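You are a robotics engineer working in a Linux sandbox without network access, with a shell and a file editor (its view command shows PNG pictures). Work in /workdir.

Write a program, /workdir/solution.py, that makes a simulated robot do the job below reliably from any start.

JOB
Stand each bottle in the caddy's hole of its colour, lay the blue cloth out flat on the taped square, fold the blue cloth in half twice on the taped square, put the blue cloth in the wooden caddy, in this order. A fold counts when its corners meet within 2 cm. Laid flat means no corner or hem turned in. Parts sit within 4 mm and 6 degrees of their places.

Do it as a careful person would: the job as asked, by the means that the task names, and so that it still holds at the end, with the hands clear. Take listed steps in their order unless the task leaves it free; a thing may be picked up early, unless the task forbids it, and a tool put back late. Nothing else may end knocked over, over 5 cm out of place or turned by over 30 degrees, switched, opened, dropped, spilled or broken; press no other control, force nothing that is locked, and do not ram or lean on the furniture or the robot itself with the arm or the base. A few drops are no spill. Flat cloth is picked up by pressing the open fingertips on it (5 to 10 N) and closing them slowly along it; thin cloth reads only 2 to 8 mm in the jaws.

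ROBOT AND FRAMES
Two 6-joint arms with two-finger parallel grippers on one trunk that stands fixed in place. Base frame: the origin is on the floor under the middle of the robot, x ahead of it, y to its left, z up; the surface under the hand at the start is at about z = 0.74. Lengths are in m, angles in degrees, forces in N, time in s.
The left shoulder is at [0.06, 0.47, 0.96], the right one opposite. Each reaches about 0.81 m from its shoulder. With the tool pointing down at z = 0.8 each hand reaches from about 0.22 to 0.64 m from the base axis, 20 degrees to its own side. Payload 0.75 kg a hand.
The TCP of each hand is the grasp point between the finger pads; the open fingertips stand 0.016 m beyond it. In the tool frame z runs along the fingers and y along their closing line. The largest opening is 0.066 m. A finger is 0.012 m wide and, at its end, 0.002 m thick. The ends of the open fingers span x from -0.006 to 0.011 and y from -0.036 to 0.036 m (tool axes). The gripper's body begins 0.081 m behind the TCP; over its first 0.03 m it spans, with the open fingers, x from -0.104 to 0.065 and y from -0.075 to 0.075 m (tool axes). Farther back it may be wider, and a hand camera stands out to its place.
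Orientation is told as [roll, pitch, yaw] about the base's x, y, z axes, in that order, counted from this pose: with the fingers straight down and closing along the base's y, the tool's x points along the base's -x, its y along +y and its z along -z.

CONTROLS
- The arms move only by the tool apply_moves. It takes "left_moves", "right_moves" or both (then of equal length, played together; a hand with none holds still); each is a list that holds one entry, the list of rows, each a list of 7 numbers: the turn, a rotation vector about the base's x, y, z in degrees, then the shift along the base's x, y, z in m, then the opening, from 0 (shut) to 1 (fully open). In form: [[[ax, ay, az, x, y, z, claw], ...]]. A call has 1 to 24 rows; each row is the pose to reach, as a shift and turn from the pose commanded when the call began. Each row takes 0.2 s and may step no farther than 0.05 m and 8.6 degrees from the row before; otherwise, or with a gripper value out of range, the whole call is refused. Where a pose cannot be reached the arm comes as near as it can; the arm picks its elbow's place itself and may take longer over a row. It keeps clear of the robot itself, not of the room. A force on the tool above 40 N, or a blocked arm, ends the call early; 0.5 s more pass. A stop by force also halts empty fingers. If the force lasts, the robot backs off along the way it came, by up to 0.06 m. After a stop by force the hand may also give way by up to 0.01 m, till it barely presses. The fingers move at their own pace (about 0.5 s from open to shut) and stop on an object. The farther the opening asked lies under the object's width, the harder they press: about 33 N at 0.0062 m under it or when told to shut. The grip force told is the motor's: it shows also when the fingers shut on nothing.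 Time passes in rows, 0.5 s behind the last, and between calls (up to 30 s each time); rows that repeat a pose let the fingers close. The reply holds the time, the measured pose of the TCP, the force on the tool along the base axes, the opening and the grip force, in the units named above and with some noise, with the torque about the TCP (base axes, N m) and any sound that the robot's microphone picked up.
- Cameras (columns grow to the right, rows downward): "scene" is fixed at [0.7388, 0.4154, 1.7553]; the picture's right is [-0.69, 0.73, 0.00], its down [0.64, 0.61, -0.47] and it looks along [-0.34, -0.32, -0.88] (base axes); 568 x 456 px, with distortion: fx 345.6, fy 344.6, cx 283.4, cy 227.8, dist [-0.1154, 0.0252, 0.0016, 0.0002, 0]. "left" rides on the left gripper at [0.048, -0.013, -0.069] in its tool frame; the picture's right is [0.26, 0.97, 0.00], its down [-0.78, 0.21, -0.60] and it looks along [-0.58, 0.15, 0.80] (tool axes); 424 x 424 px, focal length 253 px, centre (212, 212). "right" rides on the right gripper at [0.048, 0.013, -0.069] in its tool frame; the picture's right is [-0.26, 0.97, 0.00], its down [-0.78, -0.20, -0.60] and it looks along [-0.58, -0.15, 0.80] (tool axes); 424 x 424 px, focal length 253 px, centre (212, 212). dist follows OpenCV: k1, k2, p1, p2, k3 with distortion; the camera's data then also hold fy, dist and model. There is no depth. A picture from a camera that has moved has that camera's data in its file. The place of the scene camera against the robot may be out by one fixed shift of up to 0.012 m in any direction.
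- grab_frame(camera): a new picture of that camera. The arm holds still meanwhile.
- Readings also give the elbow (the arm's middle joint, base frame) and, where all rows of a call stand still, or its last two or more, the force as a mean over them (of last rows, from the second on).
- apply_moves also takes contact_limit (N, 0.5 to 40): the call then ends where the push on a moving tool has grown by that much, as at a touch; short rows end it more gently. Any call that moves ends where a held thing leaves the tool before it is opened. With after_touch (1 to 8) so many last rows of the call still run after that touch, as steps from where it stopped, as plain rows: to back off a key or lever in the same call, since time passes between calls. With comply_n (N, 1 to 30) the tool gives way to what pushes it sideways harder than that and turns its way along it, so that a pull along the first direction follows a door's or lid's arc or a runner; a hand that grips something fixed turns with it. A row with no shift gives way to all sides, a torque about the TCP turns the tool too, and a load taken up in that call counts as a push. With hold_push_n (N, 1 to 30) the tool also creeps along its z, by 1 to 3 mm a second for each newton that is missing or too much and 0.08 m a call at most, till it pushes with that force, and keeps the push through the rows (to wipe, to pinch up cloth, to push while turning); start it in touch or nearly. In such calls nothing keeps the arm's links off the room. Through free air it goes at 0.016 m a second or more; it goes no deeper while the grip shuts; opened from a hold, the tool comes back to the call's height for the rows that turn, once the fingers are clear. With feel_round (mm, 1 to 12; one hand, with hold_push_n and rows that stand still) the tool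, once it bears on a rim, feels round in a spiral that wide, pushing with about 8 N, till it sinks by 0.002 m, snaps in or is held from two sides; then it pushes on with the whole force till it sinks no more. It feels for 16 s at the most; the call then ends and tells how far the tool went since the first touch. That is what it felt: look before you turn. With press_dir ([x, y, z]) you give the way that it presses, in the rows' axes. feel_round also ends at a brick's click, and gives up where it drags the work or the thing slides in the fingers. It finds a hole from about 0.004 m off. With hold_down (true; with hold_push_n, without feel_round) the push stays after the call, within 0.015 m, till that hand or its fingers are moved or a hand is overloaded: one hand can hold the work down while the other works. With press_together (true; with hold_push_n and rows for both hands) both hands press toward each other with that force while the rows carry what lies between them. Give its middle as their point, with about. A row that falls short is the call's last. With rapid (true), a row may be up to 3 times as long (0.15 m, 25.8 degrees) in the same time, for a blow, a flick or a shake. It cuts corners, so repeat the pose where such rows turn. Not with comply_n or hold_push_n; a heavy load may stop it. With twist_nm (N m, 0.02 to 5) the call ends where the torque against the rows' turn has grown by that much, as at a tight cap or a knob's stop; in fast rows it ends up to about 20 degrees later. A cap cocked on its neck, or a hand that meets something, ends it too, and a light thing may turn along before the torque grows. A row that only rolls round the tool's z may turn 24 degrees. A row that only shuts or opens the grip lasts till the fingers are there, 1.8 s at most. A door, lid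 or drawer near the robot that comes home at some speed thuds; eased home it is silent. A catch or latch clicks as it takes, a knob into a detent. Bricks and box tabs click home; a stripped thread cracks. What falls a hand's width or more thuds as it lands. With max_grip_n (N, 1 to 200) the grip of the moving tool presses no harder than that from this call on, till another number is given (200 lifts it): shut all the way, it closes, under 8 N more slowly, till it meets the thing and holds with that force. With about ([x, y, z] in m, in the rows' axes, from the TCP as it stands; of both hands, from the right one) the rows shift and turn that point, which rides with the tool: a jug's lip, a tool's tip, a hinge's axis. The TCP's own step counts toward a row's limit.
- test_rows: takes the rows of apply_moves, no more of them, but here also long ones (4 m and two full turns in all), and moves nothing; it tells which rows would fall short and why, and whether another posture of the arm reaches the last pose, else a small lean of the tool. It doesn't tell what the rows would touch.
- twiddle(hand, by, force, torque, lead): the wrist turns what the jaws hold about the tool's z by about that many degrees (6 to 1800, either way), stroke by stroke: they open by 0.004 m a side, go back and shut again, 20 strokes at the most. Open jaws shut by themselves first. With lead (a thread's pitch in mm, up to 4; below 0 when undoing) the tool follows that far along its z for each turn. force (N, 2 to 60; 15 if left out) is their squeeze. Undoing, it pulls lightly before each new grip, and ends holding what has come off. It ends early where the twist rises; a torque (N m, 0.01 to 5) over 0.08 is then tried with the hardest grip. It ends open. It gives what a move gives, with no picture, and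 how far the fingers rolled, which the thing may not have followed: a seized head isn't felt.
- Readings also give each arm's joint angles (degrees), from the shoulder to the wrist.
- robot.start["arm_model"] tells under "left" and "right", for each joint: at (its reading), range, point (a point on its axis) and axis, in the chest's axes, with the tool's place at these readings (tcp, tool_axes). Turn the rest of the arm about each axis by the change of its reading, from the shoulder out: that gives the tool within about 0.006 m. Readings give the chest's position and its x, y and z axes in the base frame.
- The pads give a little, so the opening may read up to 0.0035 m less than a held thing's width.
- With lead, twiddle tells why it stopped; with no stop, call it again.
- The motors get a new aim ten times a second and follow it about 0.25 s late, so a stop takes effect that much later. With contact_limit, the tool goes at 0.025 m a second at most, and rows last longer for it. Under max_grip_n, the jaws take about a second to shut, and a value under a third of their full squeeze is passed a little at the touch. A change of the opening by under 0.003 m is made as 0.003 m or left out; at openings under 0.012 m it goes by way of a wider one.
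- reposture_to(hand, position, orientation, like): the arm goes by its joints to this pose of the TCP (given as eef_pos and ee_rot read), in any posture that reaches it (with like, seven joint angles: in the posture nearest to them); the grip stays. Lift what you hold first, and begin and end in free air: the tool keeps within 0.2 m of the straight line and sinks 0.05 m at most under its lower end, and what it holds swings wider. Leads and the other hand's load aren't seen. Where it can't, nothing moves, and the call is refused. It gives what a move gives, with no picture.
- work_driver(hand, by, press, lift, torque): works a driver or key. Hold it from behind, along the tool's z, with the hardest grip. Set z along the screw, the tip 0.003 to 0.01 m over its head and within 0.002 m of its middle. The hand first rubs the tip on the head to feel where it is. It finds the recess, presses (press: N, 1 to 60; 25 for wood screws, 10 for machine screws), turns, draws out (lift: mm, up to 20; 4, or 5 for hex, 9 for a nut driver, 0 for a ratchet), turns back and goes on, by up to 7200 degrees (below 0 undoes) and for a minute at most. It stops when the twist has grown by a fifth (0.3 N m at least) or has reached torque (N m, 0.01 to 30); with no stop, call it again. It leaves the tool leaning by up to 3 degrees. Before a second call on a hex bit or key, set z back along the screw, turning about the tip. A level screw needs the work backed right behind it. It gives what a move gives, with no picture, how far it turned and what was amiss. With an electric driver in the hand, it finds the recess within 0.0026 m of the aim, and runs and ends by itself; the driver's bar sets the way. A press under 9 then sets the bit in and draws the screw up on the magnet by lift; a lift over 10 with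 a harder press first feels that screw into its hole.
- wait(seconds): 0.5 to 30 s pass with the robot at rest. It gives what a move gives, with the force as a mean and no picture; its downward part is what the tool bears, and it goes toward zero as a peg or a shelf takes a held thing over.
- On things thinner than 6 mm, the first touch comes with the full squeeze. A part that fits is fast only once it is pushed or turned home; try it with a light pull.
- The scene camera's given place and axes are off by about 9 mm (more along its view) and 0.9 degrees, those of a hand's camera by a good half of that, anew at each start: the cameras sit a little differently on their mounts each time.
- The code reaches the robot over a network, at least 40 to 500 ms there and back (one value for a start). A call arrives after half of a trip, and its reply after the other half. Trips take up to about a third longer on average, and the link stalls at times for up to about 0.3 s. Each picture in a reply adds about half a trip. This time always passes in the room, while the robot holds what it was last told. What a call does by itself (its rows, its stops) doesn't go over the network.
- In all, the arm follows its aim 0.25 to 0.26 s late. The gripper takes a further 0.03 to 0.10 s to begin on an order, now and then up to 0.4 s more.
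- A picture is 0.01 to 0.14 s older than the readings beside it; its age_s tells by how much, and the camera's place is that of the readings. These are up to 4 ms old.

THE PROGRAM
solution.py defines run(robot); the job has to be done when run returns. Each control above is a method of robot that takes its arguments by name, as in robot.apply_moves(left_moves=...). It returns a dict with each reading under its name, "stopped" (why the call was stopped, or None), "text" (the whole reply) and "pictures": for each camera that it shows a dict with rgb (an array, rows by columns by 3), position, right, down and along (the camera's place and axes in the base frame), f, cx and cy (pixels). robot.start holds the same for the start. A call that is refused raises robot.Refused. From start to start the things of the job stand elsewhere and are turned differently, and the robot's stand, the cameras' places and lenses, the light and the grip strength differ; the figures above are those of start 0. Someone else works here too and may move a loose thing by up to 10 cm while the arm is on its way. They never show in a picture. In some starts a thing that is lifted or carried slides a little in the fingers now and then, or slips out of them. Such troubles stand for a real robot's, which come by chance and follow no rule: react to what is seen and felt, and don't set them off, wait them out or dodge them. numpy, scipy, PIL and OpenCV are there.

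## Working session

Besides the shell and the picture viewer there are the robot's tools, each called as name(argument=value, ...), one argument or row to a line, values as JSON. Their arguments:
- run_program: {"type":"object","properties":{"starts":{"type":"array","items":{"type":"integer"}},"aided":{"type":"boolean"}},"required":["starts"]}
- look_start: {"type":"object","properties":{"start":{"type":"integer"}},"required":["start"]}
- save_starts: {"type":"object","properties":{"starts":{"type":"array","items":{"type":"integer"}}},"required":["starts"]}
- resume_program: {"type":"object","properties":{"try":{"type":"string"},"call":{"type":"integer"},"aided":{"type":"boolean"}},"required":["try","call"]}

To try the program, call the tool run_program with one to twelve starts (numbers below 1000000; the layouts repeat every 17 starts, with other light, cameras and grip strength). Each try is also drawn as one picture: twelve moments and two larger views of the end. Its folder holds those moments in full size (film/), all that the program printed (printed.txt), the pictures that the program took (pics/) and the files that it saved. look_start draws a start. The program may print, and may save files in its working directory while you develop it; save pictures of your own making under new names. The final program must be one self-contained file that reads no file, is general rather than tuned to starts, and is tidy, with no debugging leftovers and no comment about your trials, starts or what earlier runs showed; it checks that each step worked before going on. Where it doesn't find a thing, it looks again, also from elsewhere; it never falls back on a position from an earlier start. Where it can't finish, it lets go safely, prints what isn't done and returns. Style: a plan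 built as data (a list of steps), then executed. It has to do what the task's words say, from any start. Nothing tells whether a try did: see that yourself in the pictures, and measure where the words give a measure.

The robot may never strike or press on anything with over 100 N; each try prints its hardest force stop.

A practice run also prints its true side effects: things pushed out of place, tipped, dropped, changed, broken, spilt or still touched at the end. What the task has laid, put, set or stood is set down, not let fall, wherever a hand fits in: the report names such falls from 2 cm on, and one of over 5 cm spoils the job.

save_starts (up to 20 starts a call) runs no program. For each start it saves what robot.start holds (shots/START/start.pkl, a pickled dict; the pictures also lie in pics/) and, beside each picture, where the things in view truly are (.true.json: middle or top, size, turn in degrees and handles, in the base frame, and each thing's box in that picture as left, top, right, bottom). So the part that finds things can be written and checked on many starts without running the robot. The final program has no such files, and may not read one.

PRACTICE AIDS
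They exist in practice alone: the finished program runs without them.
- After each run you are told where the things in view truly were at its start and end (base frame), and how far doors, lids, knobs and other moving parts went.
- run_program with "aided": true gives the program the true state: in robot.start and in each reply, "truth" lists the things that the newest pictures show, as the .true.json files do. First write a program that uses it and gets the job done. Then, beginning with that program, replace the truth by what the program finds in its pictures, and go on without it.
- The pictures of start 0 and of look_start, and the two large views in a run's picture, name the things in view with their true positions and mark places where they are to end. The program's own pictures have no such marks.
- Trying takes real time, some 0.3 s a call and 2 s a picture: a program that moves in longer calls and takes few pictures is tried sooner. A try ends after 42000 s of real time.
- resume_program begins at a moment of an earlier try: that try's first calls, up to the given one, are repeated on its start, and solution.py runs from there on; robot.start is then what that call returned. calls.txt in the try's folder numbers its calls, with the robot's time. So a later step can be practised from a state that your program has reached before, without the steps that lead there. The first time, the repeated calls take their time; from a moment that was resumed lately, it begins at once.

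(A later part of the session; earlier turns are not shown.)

```bash
cd /workdir/dev; cat r11.py; cat e16.py; cat devlog.py; cat m6_plan.py; cat build.py
```

```text
def halved_axes(cloth):
    outline = cloth.outline()
    middles = (outline.box + np.roll(outline.box, 1, 0)) / 2
    ends = middles[::2] if dist(*middles[::2]) < dist(*middles[1::2]) else middles[1::2]
    hems, fold = sorted(ends, key=lambda end: end @ [1, -1])
    return hems, fold, unit(fold - hems), outline

def pressed(p):
    p.narrow, p.rise, p.most = 0.013, 0.0, 0.009
    return p

def spine_take(cloth, w=0.039, inset=0.02, lean=-8):
    hems, fold, way, outline = halved_axes(cloth)
    right = pressed(RidgePinch(cloth.arms["right"], fold, way, (inset, w), heading(way), lean, 2))
    say("SPINE", np.round(hems, 3), np.round(fold, 3), round(heading(way)), right.arm.reaches(at(right.place), right.R), cloth_mm())
    cloth.move(leg(left=to(at(hems - 0.04 * way, 0.12), tool(heading(way), 30), 1.0)))
    cloth.approach(right)
    cloth.take(right)
    return hems, fold, way, outline, right

def staged(cloth, heights=(0.026, 0.045, 0.07, 0.1, 0.14, 0.18), **k):
    hems, fold, way, outline, right = spine_take(cloth, **k)
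    cloth.move(leg(left=to(at(hems - 0.02 * way, 0.05), tool(heading(way), 28), 1.0)))
    for h in heights:
        cloth.move(leg(0.015, right=to(at(right.place, h)), left=to(at(hems - 0.02 * way, max(0.05, h - 0.07)))), leg(rows=2, right=to()))
        cloth.rig.look("left", f"l{round(h*1000)}"); cloth.rig.look("scene", f"s{round(h*1000)}")
        say("STAGE", h, cloth_mm(), spread_of(), right.arm.opening)
    return hems, fold, way, outline, right

def tent_fold(cloth, h=0.052, hl=0.018, d=0.088, lean=32, rows=4, lay=True, **k):
    hems, fold, way, outline, right = spine_take(cloth, **k)
    rig, arm = cloth.rig, cloth.arms["left"]
    place, R = right.arm.pose()[0][:2] - d * way, tool(heading(way), lean)
    cloth.move(leg(0.015, right=to(at(right.arm.aim[0], h)), left=to(at(place - 0.015 * way, h + 0.03), R)))
    cloth.move(leg(0.015, left=to(at(place, hl))), leg(left=to()))
    rig.settle(["left"], 0.003, 0.004)
    rig.look("left", "open"); say("OPEN", cloth_mm(), spread_of(), right.arm.opening, np.round((arm.pose()[0] - arm.aim[0]) * 1000, 1), arm.force)
    cloth.move(leg(rows=rows, left=to(claw=0.3)), free=False, max_grip_n=200)
    cloth.move(leg(left=to(claw=0.0)), leg(rows=2, left=to()), free=False, max_grip_n=CLOTH_GRIP)
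    rig.look("left", "shut"); say("SHUT", cloth_mm(), spread_of(), arm.opening, arm.grip)
    cloth.move(leg(0.015, left=to(at(arm.aim[0], h))))
    length, carry = (outline.sides.max() - right.opening) / 2, Carry(cloth.arms.values(), heading(-way) - 90, 0.004)
    cloth.move(*carry.hoist(length + 0.03, np.array([TABLE_EDGE - 0.033, 0.0]), 0, 25))
    rig.look("left", "hang"); say("HANG", cloth_mm(), spread_of(), arm.opening, right.arm.opening)
    if not lay:
        return
    cloth.move(*cloth.draw_in(carry, length, 0.0, 0.022, 25), carry.leg([-0.006, 0], 0.022, 0, 25, 0.018),
               carry.leg([0, 0], 0.011, 0, 25, 0.008), free=False)
    cloth.let_go(HANDS)
    say("QUARTERED", cloth.is_quartered(), spread_of())
def inside_look(cloth, corner, outward):
    options = [(abs(turn), p) for arm in cloth.arms.values() for turn in (0, -15, 15, -30, 30, -45, 45)
               for p in cloth.feasible([Pinch(arm, corner, along(heading(outward) + turn), 0.1, JAW, heading(outward) + turn, 30, 1)])]
    if not options:
        return say("   no inside look")
    turn, p = min(options, key=lambda o: o[0] + 10 * o[1].awkwardness)
    cloth.move(leg(**{OTHER[p.hand]: resting(OTHER[p.hand])}), leg(**{p.hand: to(at(p.place, 0.12), p.R, 1.0)}), leg(**{p.hand: to(at(p.place, 0.048))}), leg(**{p.hand: to()}))
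    cloth.rig.look(p.hand, "inside"); SPY.log[-1]["corner"] = (corner, outward)
    cloth.move(leg(**{p.hand: to(at(p.place, 0.12))}))

def iron(cloth, corner, outward, rng):
    options = [(abs(turn) / 30 + (30 - abs(lean)) / 20 + p.awkwardness - abs(lean) / 20, p)
               for arm, turn, lean in product(cloth.arms.values(), (0, -22, 22, -45, 45), (30, 20, -24, -16))
               for p in cloth.feasible([Pinch(arm, corner, outward, 0.02, 0.0, heading(lean * outward) + turn, lean, 1)])
               if arm.reaches(at(corner), p.R)]
    if not options:
        raise Trouble("no iron pose")
    p = min(options, key=lambda o: o[0])[1]
    low, hold = 0.0052 * np.sin(np.radians(abs(p.lean))), int(rng.choice([2, 2, 20]))
    ahead = 0.0045 * np.sign(p.lean) * along(p.yaw)
    def goal(inset, height, push=0.0):
        return {p.hand: to(at(corner + ahead - inset * outward, low + height), p.R, 0.0, push)}
    say("IRON", p.hand, "lean", p.lean, "turn", round(wrap(p.yaw - heading(p.lean * outward))), "hold", hold)
    cloth.move(leg(**{OTHER[p.hand]: resting(OTHER[p.hand])}), leg(**goal(0.065, 0.08)), leg(0.02, **goal(0.055, 0.0065)))
    cloth.rig.settle([p.hand], 0.003)
    cloth.move(leg(0.012, **goal(0.006, 0.006)), leg(**goal(0.006, 0.006)), free=False)
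    say("   stroked", np.round((p.arm.pose()[0] - p.arm.aim[0]) * 1000, 1), p.arm.force)
    cloth.move(leg(**goal(0.006, 0.001)), leg(rows=2, **goal(0.006, 0.001, 5)), leg(rows=hold, **goal(0.006, 0.001, 5)), free=False)
    cloth.rig.look(p.hand, "dab"); say("   dab", cloth_mm(), np.round((p.arm.pose()[0] - p.arm.aim[0]) * 1000, 1), p.arm.force)
    cloth.move(leg(0.012, **goal(0.0, 0.03)), leg(**goal(0.0, 0.1)), free=False)

def counter(cloth, corner, outward, rng):
    w, share, back = float(rng.choice([0.024, 0.034])), float(rng.choice([0.3, 0.55])), bool(rng.random() < 0.5)
    p = easiest(cloth.feasible(Pinch(arm, corner, outward, 0.006 + w / 2, w, heading(outward) - 90 * sense, lean, 1)
                               for arm, sense, lean in product(cloth.arms.values(), (1, -1), LEANS)))
    ahead = 0.0045 * np.sign(p.lean) * along(p.yaw)
    def goal(inset, height, shut=0.0, push=0.0):
        return {p.hand: to(at(p.place + ahead - inset * outward, height), p.R, (1 - shut) * w / JAW, push)}
    say("COUNTER", p.hand, "lean", p.lean, "w", w, "share", share, "back", back)
    cloth.move(leg(**{OTHER[p.hand]: resting(OTHER[p.hand])}), leg(**goal(0.016, 0.08)), leg(0.02, **goal(0.016, 0.018)))
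    cloth.rig.settle([p.hand])
    cloth.move(leg(0.008, **goal(0.002, 0.005)), leg(**goal(0, 0.001)), free=False)
    push = cloth.rig.press({p.hand: 4.0})[p.hand]
    cloth.rig.look(p.hand, "cb0"); say("   cb0", cloth_mm(), np.round((p.arm.pose()[0] - p.arm.aim[0]) * 1000, 1))
    cloth.move(leg(rows=3, **goal(0, 0.001, share, push)), leg(rows=2, **goal(0, 0.001, share, push)), free=False, max_grip_n=200)
    cloth.rig.look(p.hand, "cb1"); say("   cb1", cloth_mm(), p.arm.opening)
    shut = 0.0 if back else share
    cloth.move(leg(rows=3 if back else 1, **goal(0, 0.001, shut, push)), leg(**goal(0, 0.001, shut, push)), leg(0.015, **goal(0, 0.03, shut)), leg(**goal(0, 0.1, shut)), free=False)

def corner_state(cloth, k):
    o = cloth.outline()
    C = SPY.cloth()
    apex, outward = o.apex(k)
    i = int(np.argmin(np.linalg.norm(C[:, :2] - o.box[k], axis=1)))
    state = dict(k=k, i=i, gap=round(o.gaps[k] * 1000), back=round(float((apex - C[i, :2]) @ outward) * 1000), z=round((C[i, 2] - TABLE) * 1000))
    return state, apex, outward

def treat(cloth, rng, mishaps):
    for k in range(4):
        try:
            state, apex, outward = corner_state(cloth, k)
            say("CORNER", state)
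            if state["gap"] >= 10 or state["z"] >= 9:
                inside_look(cloth, apex, outward)
            if state["z"] >= 9 or os.environ.get("V"):
                iron(cloth, apex, outward, rng)
                state, apex, outward = corner_state(cloth, k)
                say("IRONED", state)
            if state["z"] >= 8 or os.environ.get("V"):
                counter(cloth, apex, outward, rng)
                say("COUNTERED", corner_state(cloth, k)[0])
        except mishaps as mishap:
            say("MISHAP treat", mishap)
            with suppress(*mishaps):
                cloth.rig.rest()
    SPY.save()

@harness
def run(robot):
    t0 = time.time()
    TUNE.update(pics=True, loose=0.012, force=[7.0], ridge=[0, 0, 1, 2], narrow=[0.02, 0.026])
    rig, mishaps = Rig(robot), (Trouble, robot.Refused)
    plan, rng = make_plan(rig), np.random.default_rng(START)
    bottles, cloth = plan[1].is_done.__self__, plan[2].is_done.__self__
    limit = 8400
    left = lambda: limit - (time.time() - t0)
    in_time = lambda: left() > 0
    roughly_flat = lambda: cloth.outline().found and cloth.outline().is_spread(0.012) and cloth.outline().is_on_square()
    if execute(plan[:2], mishaps, in_time):
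        return
    while left() > 900:
        if execute([plan[2]._replace(is_done=roughly_flat)], mishaps, lambda: left() > 500):
            break
        treat(cloth, rng, mishaps)
        with suppress(*mishaps):
            states = [corner_state(cloth, k)[0] for k in range(4)]
            if left() > 1500 and (any(s["gap"] >= 15 and s["z"] < 5 for s in states) or os.environ.get("V")):
                o = cloth.outline()
                near = [min(o.vertices, key=lambda v: dist(v.place, o.box[k])) for k in (3, 0)]
                for v, k in zip(near, (3, 0)):
                    v.place = o.apex(k)[0]
                best = cloth.hem_pinches(*near, along(heading(near[1].place - near[0].place) - 90))
                say("FLIP", bool(best))
                if best:
                    try:
                        cloth.spread(best[1])
                    except mishaps as mishap:
                        say("MISHAP flip", mishap); cloth.set_free()
                    if not roughly_flat():
                        continue
                    treat(cloth, rng, mishaps)
        cloth.flat_sides = cloth.outline().sides
        if execute([plan[3]._replace(builds_on_last=False, tries=2, act=lambda: cloth.fold_once() if roughly_flat() else None)], mishaps, lambda: left() > -300):
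            continue
        execute([plan[4]._replace(builds_on_last=False, tries=4, act=lambda: cloth.fold_twice() if cloth.is_halved() else None)], mishaps, lambda: left() > -600)
        if cloth.is_quartered() and (left() < 2400 or max(spread_of()) <= 20 and rng.random() < 0.5 or os.environ.get("V")):
            execute([plan[5]._replace(builds_on_last=False, tries=2, act=lambda: cloth.stow() if cloth.is_quartered() else None)], mishaps, lambda: left() > -700)
        say("AGAIN")
        if os.environ.get("V"):
            break
    rig.rest()
# ---------------------------------------------------------------- development harness (not in the final program)
import os, pickle, re, time, traceback
np.set_printoptions(suppress=True, linewidth=200, precision=4)
START = int((re.findall(r"start(\d+)", os.getcwd()) or [0])[-1])
OUT = open("out.txt", "w") if "runs" in os.getcwd() else None
SPY = None
TUNE = dict(pics=False, loose=0.0, hem_forces=[7.0], force=[7.0], ridge=[0], bite=[0.034], narrow=[0.024])

def close_up(cloth, corner, tag):
    hand, yaw = ("left", -45) if tag == "corner" else ("right", -100)
    cloth.rig.move(leg(**{hand: to(at(corner + 0.012 * along(yaw), 0.09), tool(yaw), 1.0)}), leg(**{hand: to()}))
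    cloth.rig.look(hand, tag)

def say(*a):
    print(f"[{SPY.n} t={SPY.t}]" if SPY else "", *a, file=OUT, flush=True)

class Spy:
    def __init__(self, robot):
        global SPY
        SPY = self
        self.robot, self.start, self.Refused = robot, robot.start, robot.Refused
        self.n, self.t, self.truth, self.log, self.calls, self.tag = 0, 0, robot.start.get("truth"), [], [], ""
        self.last, self.origin, self.known, self.rig = robot.start, np.array([0.432, 0, 0]), {}, None
        self.note(robot.start)
    def note(self, r):
        if "left_eef_pos" in r: self.last, self.t = r, r["t"]
        for x in r.get("truth") or []:
            self.known[x["name"] + (" top" if "top" in x else "")] = x
            if x["name"] == "taped square": self.origin = np.array([*x["top"][:2], 0])
    def __getattr__(self, name):
        def call(**k):
            r = getattr(self.robot, name)(**k)
            self.n += 1
            self.note(r)
            self.calls.append((name, k, {a: b for a, b in r.items() if a != "pictures"}))
            if r.get("stopped"): say("STOPPED", r["stopped"])
            extra = [l for l in r.get("text", "").split("\n") if name != "grab_frame" and l and not l.startswith(("t:", "left_", "right_", "chest", "left joints", "right joints"))]
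            if extra: say("   ", extra)
            return r
        return call
    def cloth(self):
        c = self.known.get("blue cloth")
        return None if c is None else np.array(c["own_corners"]) - self.origin
    def save(self):
        pickle.dump(self.log, open("log.pkl", "wb"))
        pickle.dump(dict(start=self.start, calls=self.calls), open("calls.pkl", "wb"))

_look = Rig.look
def logged_look(self, camera, tag=""):
    view = _look(self, camera)
    if SPY:
        SPY.rig = self
        state = {k: v for k, v in view.__dict__.items() if k in ("p", "R", "focal", "centre", "lens", "tool")}
        SPY.log.append(dict(n=SPY.n, t=SPY.t, cam=camera, tag=tag or SPY.tag, jpg=cv2.imencode(".jpg", view.rgb, [cv2.IMWRITE_JPEG_QUALITY, 96, cv2.IMWRITE_JPEG_SAMPLING_FACTOR, cv2.IMWRITE_JPEG_SAMPLING_FACTOR_444])[1], view=state, clear=np.packbits(view.clear > 0.5),
                            truth=dict(SPY.known), origin=SPY.origin, hands={h: (*a.pose(), a.opening) for h, a in self.arms.items()},
                            cal=(self.calibration.errors, self.calibration.evidence, self.calibration.information.astype(np.float64), self.calibration.rough_stand)))
    return view
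Rig.look = logged_look

def show(rig, tag, *hands):
    for h in hands or HANDS:
        a = rig.arms[h]; p, R = a.pose()
        say(tag, h, "p", p, "miss mm", np.round((p - a.aim[0]) * 1000, 1), "deg", round(turn_between(R, a.aim[1]), 1), "F", a.force, "op", a.opening)

def truth_of(colour, place):
    x = SPY.known.get(colour + " squeeze bottle")
    return None if x is None or place is None else (np.round((place - (np.array(x["centre"]) - SPY.origin)[:2]) * 1000, 1).tolist(), round(x["centre"][2] - 0.794, 4), x["tilt"])

def report_bottles(b):
    c = SPY.known.get("wooden caddy")
    say("BOTTLES caddy", np.round(b.caddy.middle, 4), round(b.caddy.yaw, 1), "".join(k[0] for k in b.caddy.colours), "true", c and np.array(c["centre"]) - SPY.origin - [0.0825, 0, 0], "stood", {k: truth_of(k, b.caddy.hole(k)) for k in b.stood}, "loose", {k: truth_of(k, p) for k, p in b.loose.items()})

def cloth_mm():
    C = SPY.cloth()
    return None if C is None else np.round((C - at([0, 0])) * 1000).astype(int).tolist()

def report_cloth(o):
    SPY.log[-1]["tag"], SPY.log[-2]["tag"] = "surveyr", "surveyl"
    say("SURVEY open", SPY.known.get("blue cloth", {}).get("lies_open"), cloth_mm(), "area", round(o.area / 0.265 ** 2, 2), o.found and [np.round(np.array(x) * k).astype(int).tolist() for x, k in zip((o.sides, o.skew, o.gaps), (1000, 1, 1000))])

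def report_hold(pinch):
    C = SPY.cloth()
    say("   hold", pinch.hand, "op", round(pinch.arm.opening * 1000, 1), "grip", pinch.arm.grip, "corners at", None if C is None else np.round(np.linalg.norm(C - pinch.arm.pose()[0], axis=1) * 1000).astype(int).tolist())

def harness(body):
    def run(robot):
        spy = Spy(robot)
        t = time.time()
        try:
            body(spy)
        except Exception:
            say(traceback.format_exc()); print("EXCEPTION")
        finally:
            say("real seconds", round(time.time() - t)); spy.save()
    return run

def resumed(robot, folder, call):
    """A rig and its parts as they were at that call of an earlier try."""
    old = pickle.load(open(f"/workdir/runs/{folder}/calls.pkl", "rb"))
    log = [e for e in pickle.load(open(f"/workdir/runs/{folder}/log.pkl", "rb")) if e["n"] <= call]
    robot.start = old["start"]
    robot.known, robot.origin = dict(log[-1]["truth"]), log[-1]["origin"]
    rig = Rig(robot)
    cache = f"/workdir/tmp/cal_{folder}.pkl"
    cal = log[-1].get("cal") or (pickle.load(open(cache, "rb")) if os.path.exists(cache) else None)
    c = rig.calibration
    rig.square_found = True
    if cal:
        c.errors, c.evidence, c.information, c.rough_stand = cal
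    else:
        c.rough_stand = np.r_[-robot.origin[:2], 0]
        for hand, arm in rig.arms.items():
            rig.calibrate_mount(arm, View(old["start"]["pictures"][hand]))
    reply = robot.wait(seconds=0.5)
    for arm in rig.arms.values():
        arm.read(reply); arm.resume(); arm.claw = min(1.0, arm.opening / JAW)
        if cal: arm.mount_known, arm.calibrations = True, 3
    if not cal:
        rig.get_bearings()
        pickle.dump((c.errors, c.evidence, c.information, c.rough_stand), open(cache, "wb"))
    bottles = Bottles(rig)
    bottles.caddy = Caddy((np.array(robot.known["wooden caddy"]["centre"]) - robot.origin)[:2] - [0.0825, 0], 0.0, ["black", "teal", "violet", "white"])
    bottles.stood = set(COLOURS)
    return rig, bottles, Cloth(rig, bottles)

def spread_of(C=None):
    C = SPY.cloth() if C is None else C
    D = cdist(C, C) * 1000
    return np.round(D[np.triu_indices(4, 1)]).astype(int).tolist()
# ---------------------------------------------------------------- the plan

TIME_LIMIT = 3800.0


class Step(NamedTuple):
    """One part of the job. act is repeated till is_done sees its result; set_free tidies up after a mishap."""

    name: str
    is_done: Callable
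    act: Callable
    set_free: Callable
    tries: int
    # Whether the step can only begin on what the one before it has left.
    builds_on_last: bool = False


def make_plan(rig):
    bottles = Bottles(rig)
    cloth = Cloth(rig, bottles)
    return [
        Step("find the taped square", rig.has_bearings, rig.get_bearings, rig.rest, 3),
        Step("stand each bottle in its hole", bottles.all_stand, bottles.stand_next, bottles.set_free, 20),
        Step("lay the cloth flat on the square", cloth.is_flat, cloth.flatten, cloth.set_free, 60),
        Step("fold the cloth in half", cloth.is_halved, cloth.fold_once, cloth.set_free, 18, True),
        Step("fold the cloth in half again", cloth.is_quartered, cloth.fold_twice, cloth.set_free, 30, True),
        Step("put the cloth in the caddy", cloth.is_stowed, cloth.stow, cloth.set_free, 12, True),
        Step("take the hands clear", rig.is_resting, rig.rest, rig.rest, 2),
    ]


def execute(plan, mishaps, in_time):
    """Works through the plan, going back where an earlier result is lost; gives the steps left undone."""
    index, tries = 0, [0] * len(plan)
    while index < len(plan):
        step = plan[index]
        try:
            if step.is_done():
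                say("DONE", step.name); SPY.save()  #dev
                index += 1
                continue
            if step.builds_on_last and not plan[index - 1].is_done():
                index -= 1
                continue
            if tries[index] >= step.tries or not in_time():
                break
            step.act()
        except mishaps as mishap:
            print(f"{step.name}: {mishap}")
            say("MISHAP", step.name, mishap)  #dev
            for _ in range(3):
                with suppress(*mishaps):
                    step.set_free()
                    break
        tries[index] += 1
        if tries[index] > step.tries:
            break
    return plan[index:]


def run(robot):
    rig, mishaps = Rig(robot), (Trouble, robot.Refused)
    undone = execute(make_plan(rig), mishaps, lambda: rig.time < TIME_LIMIT)
    if undone:
        with suppress(*mishaps):
            rig.rest()
    print("Not done: " + "; ".join(step.name for step in undone) if undone else "All steps are done.")
import sys,glob,os,shutil
os.chdir('/workdir/dev')
parts=sorted(glob.glob('m[0-9]_*.py'))
if sys.argv[1:] and sys.argv[1]!='final': parts+=['devlog.py']+sys.argv[1:]
src='\n\n'.join(open(p).read().rstrip('\n')+'\n' for p in parts)
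if sys.argv[1:]==['final']: src=''.join(l for l in src.splitlines(True) if not l.rstrip().endswith('#dev'))
compile(src,'solution.py','exec')
open('../solution.py','w').write(src); print(parts,len(src.split('\n')),'lines')
```

```bash
cd /workdir/dev; sed -n 286,370p m5_cloth.py; cat m3_see_cloth.py
```

```text
                raise
            self.let_go(holding)

    def draw_in(self, carry, length, y, glide, tilt):
        """Lets the hanging cloth down beyond the table's edge and draws it in; the edge smooths its lower corners."""
        self.check_holds(HANDS)
        stations = ((-0.03, length - 0.005), (-0.012, length - 0.04), (0.2 * length, 0.45 * length),
                    (0.45 * length, 0.27 * length), (length - 0.008, glide))
        return [carry.leg([TABLE_EDGE + x, y], height, 0, tilt, 0.008 + length / 14) for x, height in stations]

    # Bringing it to the square.

    def middle_pinch(self, heap, whim):
        """A pinch with both fingertips on the cloth, as near its middle as may be. whim: a shift and a turn off that."""
        spots = [spot for spot in grid(heap.centre, 0.16, 0.02) if heap.depth(spot) > 0.012]
        for spot in sorted(spots, key=lambda spot: dist(spot, heap.centre + whim[:2])):
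            arm = self.arms[HANDS[int(spot[1] < 0)]]
            for turn in (0, -45, 45):
                yaw = arm.facing(spot) + whim[2] + turn
                options = self.feasible(Pinch(arm, spot, along(yaw + 90), 0.0, JAW, yaw, lean, 3) for lean in LEANS)
                if options:
                    return easiest(options)
        raise Trouble("the cloth is out of reach")

    def fetch(self):
        """Takes the cloth by its middle and lays it on the square."""
        whim = self.chance.uniform(-1, 1, 3) * [0.03, 0.03, 80] * (self.misses > 0)
        pinch = self.middle_pinch(self.find(), whim)
        for height in (0.22, 0.14):
            hand = pinch.hand
            self.move(leg(**{hand: to(at(pinch.place, height), pinch.R, 1.0), OTHER[hand]: resting(OTHER[hand])}),
                      leg(**{hand: to()}))
            heap = Outline([self.rig.look(hand)], pinch.place, 0.22)
            if not heap.found:
                raise Trouble("the cloth is not where it was")
            pinch = self.middle_pinch(heap, whim)
        if self.misses or self.bottles.caddy.in_tray(pinch.place):
            pinch.force = FIRM_PRESS
        say("FETCH", pinch.hand, pinch.place)  #dev
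        self.move(leg(**{pinch.hand: to(at(pinch.place, HOVER), pinch.R, 1.0)}))
        self.take(pinch)
        self.heap_on_square(pinch.hand)

    # Opening it up.

    def trail(self, hand):
        """Lets the cloth hang from one hand and draws it out across the square; the other hand then looks."""
        other, side = OTHER[hand], SIDE[hand]
        start, end = np.array([-0.18, -0.14 * side]), np.array([0.11, 0.17 * side])
        way = unit(end - start)
        R = tool(heading(way) - 90 * side)
        self.move(leg(**{hand: to(at((self.arms[hand].aim[0][:2] + start) / 2, 0.25)), other: resting(other)}),
                  leg(**{hand: to(at(start, HANG), R)}), leg(rows=3, **{hand: to()}),
                  leg(0.035, **{hand: to(at(end - 0.11 * way, 0.04))}), leg(0.03, **{hand: to(at(end, 0.02))}))
        self.check_holds([hand])
        self.move(leg(**{other: overlooking(other)}), leg(**{other: to()}))
        outline = Outline([self.rig.look(other)])
        SPY.log[-1]["tag"] = "trail"  #dev
        return outline

    def tip_pinches(self, hand, vertex):
        """The pinches at a pointed place, each with how little it is liked."""
        return [(pinch.awkwardness + abs(turn) / 25 + 1.5 * (sense != SIDE[hand]), pinch) for turn, sense in product((0, -25, 25), (1, -1))
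                for pinch in self.edge_pinches(hand, vertex.place, along(heading(vertex.outward) + turn), TIP_BITE, sense, vertex=vertex)]

    def first_hold(self, outline):
        options = [(min(vertex.unlike_corner, 6.0) + cost / 2 + self.chance.random(), pinch)
                   for vertex in sorted(outline.vertices, key=lambda v: v.unlike_corner)[:5]
                   for hand in HANDS for cost, pinch in self.tip_pinches(hand, vertex)]
        return min(options, key=lambda option: option[0], default=(0, None))[1]

    def second_hold(self, holder, outline):
        """Where the free hand takes the trailing cloth, and how long the trail is."""
        p, R = holder.pose()
        length = np.linalg.norm(outline.points - p[:2], axis=1).max() if outline.found else 0.0
        options = []
        for vertex in outline.vertices:
            span, flaw = dist(vertex.place, p[:2]), min(vertex.unlike_corner, 4.0) / 2
            dislike = flaw + 60 * (length - span)
            if length > 0.29:
                dislike = min(dislike + 1.5, 2 * flaw + 60 * max(0.0, span - 0.265) + 100 * max(0.0, 0.21 - span))
            if dislike < 6:
                options += [(dislike + cost / 3, pinch) for cost, pinch in self.tip_pinches(OTHER[holder.name], vertex)
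                            if cdist(pinch.shape, hand_shape(p, R)).min() > 0.035]
        if not options:
# ---------------------------------------------------------------- seeing the cloth

CLOTH = np.array([0.256, 0.274])
HEAP_AREA, STRIDE = 0.006, 0.002


def blueness(view):
    """Per pixel: about 1 on the blue cloth, 0 or less on the table and the other things."""
    red, green, blue = np.moveaxis(view.log - view.grey, -1, 0)
    return np.minimum(blue - red, 2.6 * (blue - green))


def side_of(points):
    """The line through a stretch of outline, its direction from first to last, and how much it wavers."""
    line = fit_line(points)
    way = np.array([line[1], -line[0]])
    return line, way * np.sign(way @ (points[-1] - points[0]) + 1e-12), float(np.std(points @ line[:2]))


class Vertex:
    """A pointed place of an outline, with the ways along its two sides."""

    def __init__(self, points, index):
        self.index = index
        sides = [side_of(points[(index + sign * np.arange(3, 18)) % len(points)]) for sign in (-1, 1)]
        self.ways = np.array([side[1] for side in sides])
        self.angle = (heading(self.ways[0]) - heading(self.ways[1])) % 360
        self.outward = -along(heading(self.ways[1]) + self.angle / 2)
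        self.apex = crossing(sides[0][0], sides[1][0])
        self.blunt = float(np.linalg.norm(points - self.apex, axis=1).min())
        self.waver = sides[0][2] + sides[1][2]
        self.place = self.apex if self.blunt < 0.005 else points[index]

    @property
    def unlike_corner(self):
        """Below about 2 for a corner of the cloth that lies free."""
        return abs(self.angle - 88) / 15 + max(0.0, self.blunt - 0.0015) / 0.0015 + self.waver / 0.0012


class Outline:
    """The cloth's outline on the table, anticlockwise, as far as all the views agree on it."""

    def __init__(self, views, centre=(0.0, 0.0), reach=0.32, height=0.002):
        cell = reach / 250
        run = np.arange(-250, 251) * cell
        places = at(np.asarray(centre)[:2] + np.stack(np.meshgrid(run, run), -1), height)
        blue = np.full(places.shape[:2], np.inf)
        for view in views:
            shade, clear = np.moveaxis(view.sample(np.dstack([blueness(view), view.clear]), places), -1, 0)
            blue = np.where(clear > 0.99, np.minimum(blue, shade), blue)
        unseen = np.isinf(blue)
        unseen[[0, -1]] = unseen[:, [0, -1]] = True
        mask = cv2.morphologyEx((~unseen & (blue > 0.27)).astype(np.uint8), cv2.MORPH_CLOSE, np.ones((3, 3), np.uint8))
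        contours = cv2.findContours(mask, cv2.RETR_EXTERNAL, cv2.CHAIN_APPROX_NONE)[0]
        contour = max(contours, key=cv2.contourArea, default=None)
        self.area = 0.0 if contour is None else cv2.contourArea(contour) * cell ** 2
        self.found, self.vertices = self.area > 0.0008, []
        if not self.found:
            return
        moments = cv2.moments(contour)
        self.centre = places[0, 0, :2] + cell * np.array([moments["m10"], moments["m01"]]) / moments["m00"]
        ring = gaussian_filter1d(contour[::-1, 0].astype(float), 0.0012 / cell, axis=0, mode="wrap")
        lengths = np.r_[0, np.cumsum(np.linalg.norm(np.diff(ring, axis=0), axis=1))] * cell
        ring = np.stack([np.interp(np.arange(0, lengths[-1], STRIDE), lengths, column) for column in ring.T], -1)
        self.points = places[0, 0, :2] + cell * ring
        self.true_edge = read_pixels(cv2.dilate(unseen.astype(np.float32), np.ones((5, 5), np.uint8)), ring) < 0.01
        back, on = np.roll(self.points, 10, 0) - self.points, np.roll(self.points, -10, 0) - self.points
        angles = np.degrees(np.arctan2(back[:, 1], back[:, 0]) - np.arctan2(on[:, 1], on[:, 0])) % 360
        pointed = (angles < 145) & (angles == minimum_filter1d(angles, 19, mode="wrap"))
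        pointed &= minimum_filter1d(self.true_edge, 21, mode="wrap")
        self.vertices = [Vertex(self.points, index) for index in np.flatnonzero(pointed)]

    def depth(self, place):
        """How far a place lies inside the outline; below zero outside it."""
        return cv2.pointPolygonTest(self.points.astype(np.float32) * 1000, tuple(1000 * float(x) for x in place[:2]), True) / 1000

    def hems(self):
        """(doubt, corner, corner) for the pairs of vertices that may be the two ends of one hem, anticlockwise."""
        found = []
        for first, second in permutations(self.vertices, 2):
            chord, length = second.place - first.place, dist(second.place, first.place)
            aims = abs(wrap(heading(first.ways[1]) - heading(chord))) + abs(wrap(heading(second.ways[0]) - heading(-chord)))
            stretch = np.roll(self.points, -first.index, 0)[:(second.index - first.index) % len(self.points) + 1]
            bulge = np.abs((stretch - first.place) @ along(heading(chord) - 90)).max()
            misfit = max(0.0, CLOTH[0] - length) / 0.02 + max(0.0, length - CLOTH[1]) / 0.005
            flaws = sorted(min(vertex.unlike_corner, 5.0) for vertex in (first, second))
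            doubt = aims / 18 + min(bulge, 0.04) / 0.025 + misfit + flaws[0] / 1.5 + flaws[1] / 4
            if doubt < 7.5:
                found.append((doubt, first, second))
        return found

    @cached_property
    def box(self):
        """The near right, far right, far left and near left corner of the smallest rectangle around the outline."""
        corners = cv2.boxPoints(cv2.minAreaRect(self.points.astype(np.float32) * 1000)).astype(float) / 1000
        return np.array(sorted(corners, key=lambda corner: (heading(corner - corners.mean(0)) + 180) % 360))

    @property
    def sides(self):
        """The box's length away from the robot, and across."""
        return np.linalg.norm(self.box[[1, 3]] - self.box[0], axis=1)

    @property
    def skew(self):
        return heading(self.box[1] - self.box[0])

    @property
    def gaps(self):
        """How far the box's corners lie off the cloth."""
        return np.array([-self.depth(corner) for corner in self.box])

    def apex(self, index):
        """Where the cloth's corner at that corner of the box would be if it lay flat, and the way it points."""
        offsets, lines = self.points - self.box[index], []
        ways = unit(self.box[[index - 1, index - 3]] - self.box[index])
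        for way in ways:
            run, aside = offsets @ way, np.abs(offsets @ along(heading(way) + 90))
            hem = self.points[(run > 0.04) & (run < 0.12) & (aside < 0.035)]
            if len(hem) < 10:
                return self.box[index], -unit(ways.sum(0))
            lines.append(fit_line(hem))
        return crossing(*lines), -unit(ways.sum(0))

    def is_spread(self, slack):
        """Whether the outline is as long and as wide as the whole cloth, and fills its box."""
        return (np.sort(self.sides) > CLOTH - slack).all() and self.area > (0.965 - 4 * slack) * self.sides.prod()

    def is_on_square(self):
        return (np.abs(self.points).max(0) < SQUARE_HALF + 0.005).all() and abs(self.skew) < 12
```

```bash
cd /workdir/dev; sed -n 1,380p m1_core.py
```

```text
from contextlib import suppress
from functools import cached_property
from itertools import permutations, product
from typing import Callable, NamedTuple

import cv2
import numpy as np
from scipy.ndimage import gaussian_filter1d, minimum_filter1d, uniform_filter1d
from scipy.optimize import brentq, least_squares, linear_sum_assignment
from scipy.spatial.distance import cdist
from scipy.spatial.transform import Rotation

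cv2.setNumThreads(1)

HANDS = ("left", "right")
SIDE = {"left": 1, "right": -1}
OTHER = {"left": "right", "right": "left"}
# The table's height, its edge toward the robot (x) and the wall on its right (y).
TABLE, TABLE_EDGE, WALL = 0.74, -0.21, -0.685
UP = np.array([0.0, 0.0, 1.0])

# The gripper. Poses in this program are those of the point midway between the fingertips.
JAW = 0.066
TIP = np.array([0.004, 0.0, 0.016])
TIP_CORNERS = np.array([[x, y, 0.0158] for y in (-0.033, 0.033) for x in (0.009, -0.0014)])
POINTING_DOWN = np.diag([-1.0, 1.0, -1.0])

# The joints: dead band by friction and sag (degrees), stiffness (N m a degree).
JOINTS = [0, 1, 3, 4, 5, 6]
FRICTION = np.array([0.15, 0.85, 0.45, 0.13, 0.25, 0.2])
SAG = np.array([0.0, -1.1, 0.0, 0.0, -0.3, 0.0])
STIFFNESS = np.array([4.0, 4.0, 6.0, 3.0, 4.0, 2.0])
FRICTION_FORCE = 3.0
# A turn that takes up the slack of the joints that a plain lift does not move.
SLACK = np.array([0.35, 0.0, 0.0, 0.3, 0.0, 0.8])
# How far the wrist may go from the shoulder, and how far the elbow stays bent (degrees).
SPAN, LEAST_BEND = 0.586, 30.0

# The taped square: half the distance between the tapes' middles along x and y, and the tape's width.
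SQUARE_HALF = np.array([0.16, 0.18])
TAPE = 0.02


class Trouble(Exception):
    """An attempt at a step has gone wrong."""


class Stopped(Trouble):
    """The robot has ended a move early."""


# ---------------------------------------------------------------- geometry

def unit(v):
    v = np.asarray(v, float)
    return v / (np.linalg.norm(v, axis=-1, keepdims=True) + 1e-12)


def dist(a, b):
    return float(np.linalg.norm(np.asarray(a, float) - b))


def at(xy, height=0.0):
    """The point that high above a place on the table."""
    xy = np.asarray(xy, float)[..., :2]
    return np.concatenate([xy, np.full(xy.shape[:-1] + (1,), TABLE + height)], -1)


def heading(v):
    return float(np.degrees(np.arctan2(v[1], v[0])))


def along(degrees):
    return np.array([np.cos(np.radians(degrees)), np.sin(np.radians(degrees))])


def wrap(degrees, period=360.0):
    return (degrees + period / 2) % period - period / 2


def exp_rot(vector):
    return Rotation.from_rotvec(vector).as_matrix()


def log_rot(matrix):
    return Rotation.from_matrix(matrix).as_rotvec()


def turn_between(a, b):
    return float(np.degrees(np.linalg.norm(log_rot(a @ b.T))))


def tool(yaw=0.0, lean=0.0, roll=0.0):
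    """Fingers down and closing across the heading yaw, their tips swung forward by lean."""
    return Rotation.from_euler("xyz", [roll, -lean, yaw], degrees=True).as_matrix() @ POINTING_DOWN


def swing_from(a, b):
    """The shortest turn (a rotation vector) that takes the direction a to b."""
    axis = np.cross(a, b)
    return unit(axis) * np.arctan2(np.linalg.norm(axis), a @ b)


def swing_and_yaw(R):
    """A hand's axes as a tilt (a rotation vector) of the upright hand with some heading."""
    swing = swing_from(-UP, R[:, 2])
    return swing, heading(exp_rot(-swing) @ R[:, 1]) - 90


def hand_shape(p, R, opening=JAW):
    """Points on the fingers, the camera, the body and the wrist of a hand."""
    fingers = [(x * (0.0085 + 0.15 * h), y * (opening / 2 + thick), h) for h in np.arange(0, 0.09, 0.02)
               for x in (-1, 1) for y in (-1, 1) for thick in (0, 0.003 + 0.5 * h)]
    camera = product((0.03, 0.05, 0.07), (-0.03, 0, 0.03), (0.068,))
    body = product(np.linspace(-0.108, 0.061, 7), np.linspace(-0.075, 0.075, 7), (0.097, 0.127))
    wrist = product((-0.05, 0, 0.05), (-0.05, 0, 0.05), (0.16, 0.19, 0.22, 0.25))
    return p + (np.array([*fingers, *camera, *body, *wrist]) * [1, 1, -1]) @ R.T


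# ---------------------------------------------------------------- cameras

class View:
    """A picture with its camera's place p and axes R."""

    def __init__(self, picture):
        self.rgb = np.ascontiguousarray(picture["rgb"][..., :3])
        self.p = np.array(picture["position"], float)
        axes = np.array([picture["right"], picture["down"], picture["along"]], float)
        self.R = Rotation.from_matrix(axes.T).as_matrix()
        self.focal = np.array([picture["f"], picture.get("fy", picture["f"])], float)
        self.centre = np.array([picture["cx"], picture["cy"]], float) - 0.5
        self.lens = None if picture.get("dist") is None else np.array(picture["dist"], float)
        self.log = np.log(cv2.GaussianBlur(self.rgb.astype(np.float32), (0, 0), 0.7) + 4)
        self.clear = np.ones(self.rgb.shape[:2], np.float32)

    @cached_property
    def grey(self):
        """The colour of the bare table, as a logarithm."""
        pixels = np.stack(np.meshgrid(*[np.arange(2, size, 5.0) for size in self.rgb.shape[1::-1]]), -1).reshape(-1, 2)
        places, shades = self.hit(pixels), read_pixels(self.log, pixels)
        bare = ((read_pixels(self.clear, pixels) > 0.99) & (np.ptp(shades, axis=1) < 0.4)
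                & (places[:, 0] > -SQUARE_HALF[0] - 0.03) & (np.linalg.norm(places - self.p * [1, 1, 0] - TABLE * UP, axis=1) < 0.4))
        return np.median(shades[bare], 0) if bare.sum() > 50 else np.full(3, np.median(shades))

    def project(self, points):
        local = (np.asarray(points, float) - self.p) @ self.R
        xy = local[..., :2] / np.maximum(local[..., 2:], 1e-3)
        if self.lens is not None:
            k1, k2, p1, p2, k3 = self.lens
            x, y = xy[..., 0], xy[..., 1]
            r2 = np.minimum(x * x + y * y, 2.0)
            k = 1 + r2 * (k1 + r2 * (k2 + r2 * k3))
            xy = np.stack([x * k + 2 * p1 * x * y + p2 * (r2 + 2 * x * x),
                           y * k + p1 * (r2 + 2 * y * y) + 2 * p2 * x * y], -1)
        return xy * self.focal + self.centre

    def rays(self, pixels):
        xy = (np.asarray(pixels, float) - self.centre) / self.focal
        if self.lens is not None:
            xy = cv2.undistortPoints(xy.reshape(-1, 1, 2), np.eye(3), self.lens).reshape(xy.shape)
        return np.concatenate([xy, np.ones_like(xy[..., :1])], -1) @ self.R.T

    def hit(self, pixels, height=0.0):
        """Where the pixels' rays meet the level that high above the table."""
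        rays = self.rays(pixels)
        return self.p + rays * ((TABLE + height - self.p[2]) / np.minimum(rays[..., 2:], -1e-3))

    def sample(self, image, points):
        """The image's values at points in space; zero outside it."""
        return read_pixels(image, self.project(points))


def read_pixels(image, pixels):
    flat = np.clip(pixels, -9, 9999).astype(np.float32).reshape(-1, 2)
    grid = np.resize(flat, (-(-len(flat) // 1024), 1024, 2))
    values = cv2.remap(image, grid, None, cv2.INTER_LINEAR).reshape((-1,) + image.shape[2:])
    return values[:len(flat)].reshape(pixels.shape[:-1] + image.shape[2:])


def edge_offsets(profiles, offsets):
    """Where each profile rises most steeply, and how steeply."""
    slope = np.maximum(gaussian_filter1d(profiles, 1.5, axis=-1, order=1, mode="nearest"), 0)
    peak = slope.max(-1, keepdims=True)
    near = np.abs(np.arange(slope.shape[-1]) - slope.argmax(-1)[..., None]) <= 6
    weight = np.maximum(slope - 0.5 * peak, 0) * near + 1e-9
    return (weight * offsets).sum(-1) / weight.sum(-1), peak[..., 0]


def fit_line(points):
    """The line (nx, ny, c) with nx x + ny y + c = 0 through most of the points."""
    points = np.asarray(points, np.float32)
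    dx, dy, x, y = cv2.fitLine(points, cv2.DIST_L1, 0, 1e-5, 1e-4).ravel().astype(float)
    return np.array([-dy, dx, dy * x - dx * y])


def crossing(a, b):
    point = np.cross(a, b)
    return point[:2] / (point[2] if abs(point[2]) > 1e-9 else 1e-9)


def find_fingertips(view, side, expected):
    """The four corners of the open fingertips in a hand camera's picture, or None."""
    grey = view.log.mean(2)
    corners = []
    for finger, edge_headings in enumerate(((174, 118), (29, 78))):
        first, second = expected[2 * finger:2 * finger + 2]
        before, after = (along(h) * [side, 1] * 40 for h in edge_headings)
        outline = np.array([first + before, first, second, second + after])
        ways = unit(np.diff(outline, axis=0))
        outward = ways[:, ::-1] * [1, -1] * side * (1 - 2 * finger)
        shares = np.linspace(0.2, 0.8, 12)[:, None]
        spots = outline[:-1, None] + np.diff(outline, axis=0)[:, None] * shares
        shifts = np.stack(np.meshgrid(*[np.arange(-40, 41, 1.5)] * 2), -1).reshape(-1, 1, 1, 2)
        contrast = (read_pixels(grey, spots + shifts + 3 * outward[:, None])
                    - read_pixels(grey, spots + shifts - 3 * outward[:, None]))
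        score = np.clip(contrast, -0.6, 0.6).mean((1, 2))
        if score.max() < 0.25:
            return None
        spots = spots + shifts[score.argmax()]
        offsets = np.arange(-5, 5.1, 0.4)
        across = read_pixels(np.exp(grey), spots[:, :, None] + offsets[:, None] * outward[:, None, None])
        edges = spots + edge_offsets(across, offsets)[0][..., None] * outward[:, None]
        lines = [fit_line(edge) for edge in edges]
        corners += [crossing(lines[0], lines[1]), crossing(lines[1], lines[2])]
    return np.array(corners)


def tape_likeness(view):
    """Per pixel: how yellow, how bright, whether seen."""
    warm = (view.log[..., 0] + view.log[..., 1]) / 2
    return np.dstack([warm - view.log[..., 2], warm, view.clear])


def band_score(middle, one_side, other_side):
    """Above 0.4 where a band is brighter and yellower than the like ground on both its sides."""
    rise = np.minimum(middle - one_side, middle - other_side)
    unlike = np.abs(one_side - other_side)
    score = np.minimum(rise[..., 0] / 0.15, rise[..., 1] / 0.2) - unlike[..., 1] - 2 * unlike[..., 0]
    return np.where(np.minimum(one_side[..., 2], other_side[..., 2]) > 0.99, score, -1.0)


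def square_sides(step):
    """For each side of the square: the axis across it, its sign, and points along its middle."""
    for axis in (0, 1):
        for sign in (-1, 1):
            run = np.arange(0.025 - SQUARE_HALF[1 - axis], SQUARE_HALF[1 - axis] - 0.024, step)
            points = np.zeros((len(run), 2))
            points[:, axis], points[:, 1 - axis] = sign * SQUARE_HALF[axis], run
            yield axis, sign, points


def search_square(view):
    """The centre and heading of the taped square wherever it shows best in a view, or None."""
    cell = 0.004
    xs, ys = np.arange(0.0, 1.0, cell), np.arange(-0.6, 0.6, cell)
    plan = cv2.blur(view.sample(tape_likeness(view), at(np.stack(np.meshgrid(xs, ys, indexing="ij"), -1))), (2, 2))
    bands = [band_score(plan, np.roll(plan, 5, a), np.roll(plan, -5, a)) > 0.4 for a in (0, 1)]
    bands = [cv2.GaussianBlur(b.astype(np.float32), (0, 0), 2) for b in bands]
    best = (0.35, None)
    for yaw in np.arange(-24, 25, 2.0):
        votes = 0
        for axis, _, points in square_sides(0.02):
            shifts = np.round(points @ [along(yaw), along(yaw + 90)] / cell).astype(int)
            votes = votes + np.sqrt(np.mean([np.roll(bands[axis], -s, (0, 1)) for s in shifts], 0)) / 4
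        i, j = np.unravel_index(votes.argmax(), votes.shape)
        if votes[i, j] > best[0]:
            best = (votes[i, j], (np.array([xs[i], ys[j]]), yaw))
    return best[1]


def tape_edges(view, features, reach):
    """Rows (u, v, axis, coordinate): pixels on the tape's edges and where they belong."""
    offsets = np.arange(-reach - TAPE, reach + TAPE, 0.001)
    width, flank = 20, 16
    rows = []
    for axis, sign, points in square_sides(0.008):
        across = np.eye(2)[axis]
        strips = view.sample(features, at(points[:, None] + offsets[:, None] * across))
        ground = uniform_filter1d(strips, 6, axis=1)
        score = band_score(uniform_filter1d(strips, 12, axis=1), np.roll(ground, flank, 1), np.roll(ground, -flank, 1))
        score[:, :width] = score[:, -width:] = -1
        for i in np.flatnonzero(score.max(1) > 0.4):
            for edge in (-1, 1):
                span = score[i].argmax() + edge * np.arange(flank, 2, -1)
                offset = edge_offsets(strips[i, span, :2].sum(1), offsets[span])[0]
                pixel = view.project(at(points[i] + offset * across))
                rows.append([*pixel, axis, sign * SQUARE_HALF[axis] + edge * TAPE / 2])
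    return np.array(rows).reshape(-1, 4)


def register(view, shift_doubt, turn_doubt):
    """Corrects the view's camera pose by the tape; gives the fit's information matrix, or None."""
    p, R = view.p, view.R
    features = tape_likeness(view)
    doubt = np.repeat([shift_doubt, turn_doubt], 3)
    change = np.zeros(6)
    stages = ((0.05, 0.008), (0.025, 0.003), (0.008, 0.001))

    def misfit(x, rows, scale):
        view.p, view.R = p + x[:3], exp_rot(x[3:]) @ R
        errors = view.hit(rows[:, :2])[np.arange(len(rows)), rows[:, 2].astype(int)] - rows[:, 3]
        return np.r_[errors, x / doubt * scale]

    for reach, scale in stages[0 if turn_doubt > 0.03 else 1:]:
        rows = tape_edges(view, features, reach)
        if len(rows) < 30:
            view.p, view.R = p, R
            return None
        fit = least_squares(misfit, change, loss="cauchy", f_scale=scale, args=(rows, scale))
        change = fit.x
        good = np.abs(misfit(change, rows, scale)[:-6]) < 0.002
    if good.mean() < 0.8:
        view.p, view.R = p, R
        return None
    slopes = fit.jac[:-6][good] / 0.0015
    return slopes.T @ slopes


# ---------------------------------------------------------------- arms

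class Calibration:
    """What the pictures tell of the robot's stand and of each arm's errors.

    Positions in this program are told from the middle of the taped square, x away from the robot.
    """

    # Joint offsets (6), a shift of the whole arm (3), shift (3) and turn (3) of the camera on its mount.
    ARM_DOUBT = np.r_[np.radians([1.2, 0.6, 0.8, 3.0, 2.5, 2.5]), 0.005, 0.005, 0.003, [0.004] * 3, [0.006] * 3]

    def __init__(self):
        doubt = np.r_[self.ARM_DOUBT, self.ARM_DOUBT, 0.04, 0.04, 0.07]
        self.errors, self.evidence, self.information = np.zeros(33), np.zeros(33), np.diag(doubt ** -2.0)
        self.rough_stand = np.zeros(3)

    def stand(self):
        """The place and axes of the robot's base."""
        x, y, yaw = self.rough_stand + self.errors[30:]
        return np.array([x, y, 0.0]), exp_rot(yaw * UP)

    def state(self):
        return self.errors, self.evidence, self.information

    def take(self, misfit, weight):
        """Takes in a measurement whose misfit depends on the errors."""
        evidence, information = self.evidence, self.information
        for _ in range(3):
            errors, base = self.errors, misfit()
            slopes = []
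            for step in np.eye(33) * 1e-5:
                self.errors = errors + step
                slopes.append((misfit() - base) / 1e-5)
            slopes = np.array(slopes)
            self.information = information + slopes @ weight @ slopes.T
            self.evidence = evidence + slopes @ weight @ (errors @ slopes - base)
            self.errors = np.linalg.solve(self.information, self.evidence)


class Arm:
    """One arm: its kinematics and what it was last told."""

    def __init__(self, name, start, calibration):
        self.name, self.side, self.calibration = name, SIDE[name], calibration
        self.share = slice(0, 15) if name == "left" else slice(15, 30)
        model = start["arm_model"][name]
        origin, axes = np.array(start["chest position"]), np.array(start["chest axes"])
        self.zero = np.array(model["at"])[JOINTS]
        self.limits = np.array(model["range"], float)[JOINTS].T
        self.limits[0, 2] = LEAST_BEND
        self.pivots = origin + np.array(model["point"])[JOINTS] @ axes
        self.axes = unit(np.array(model["axis"])[JOINTS] @ axes)
        self.home = (origin + np.array(model["tcp"]) @ axes,
                     Rotation.from_matrix((np.array(model["tool_axes"]) @ axes).T).as_matrix())
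        self.wrist = -TIP - UP * ((self.home[0] - self.pivots[4]) @ self.home[1][:, 2])
        self.mount_known, self.calibrations = False, 0
        self.q = self.zero.copy()
        self.read(start)
        view = View(start["pictures"][name])
        p, R = self.forward(self.q)[:2]
        self.mount = ((view.p - p) @ R, R.T @ view.R)
        self.claw = min(1.0, self.opening / JAW)
```

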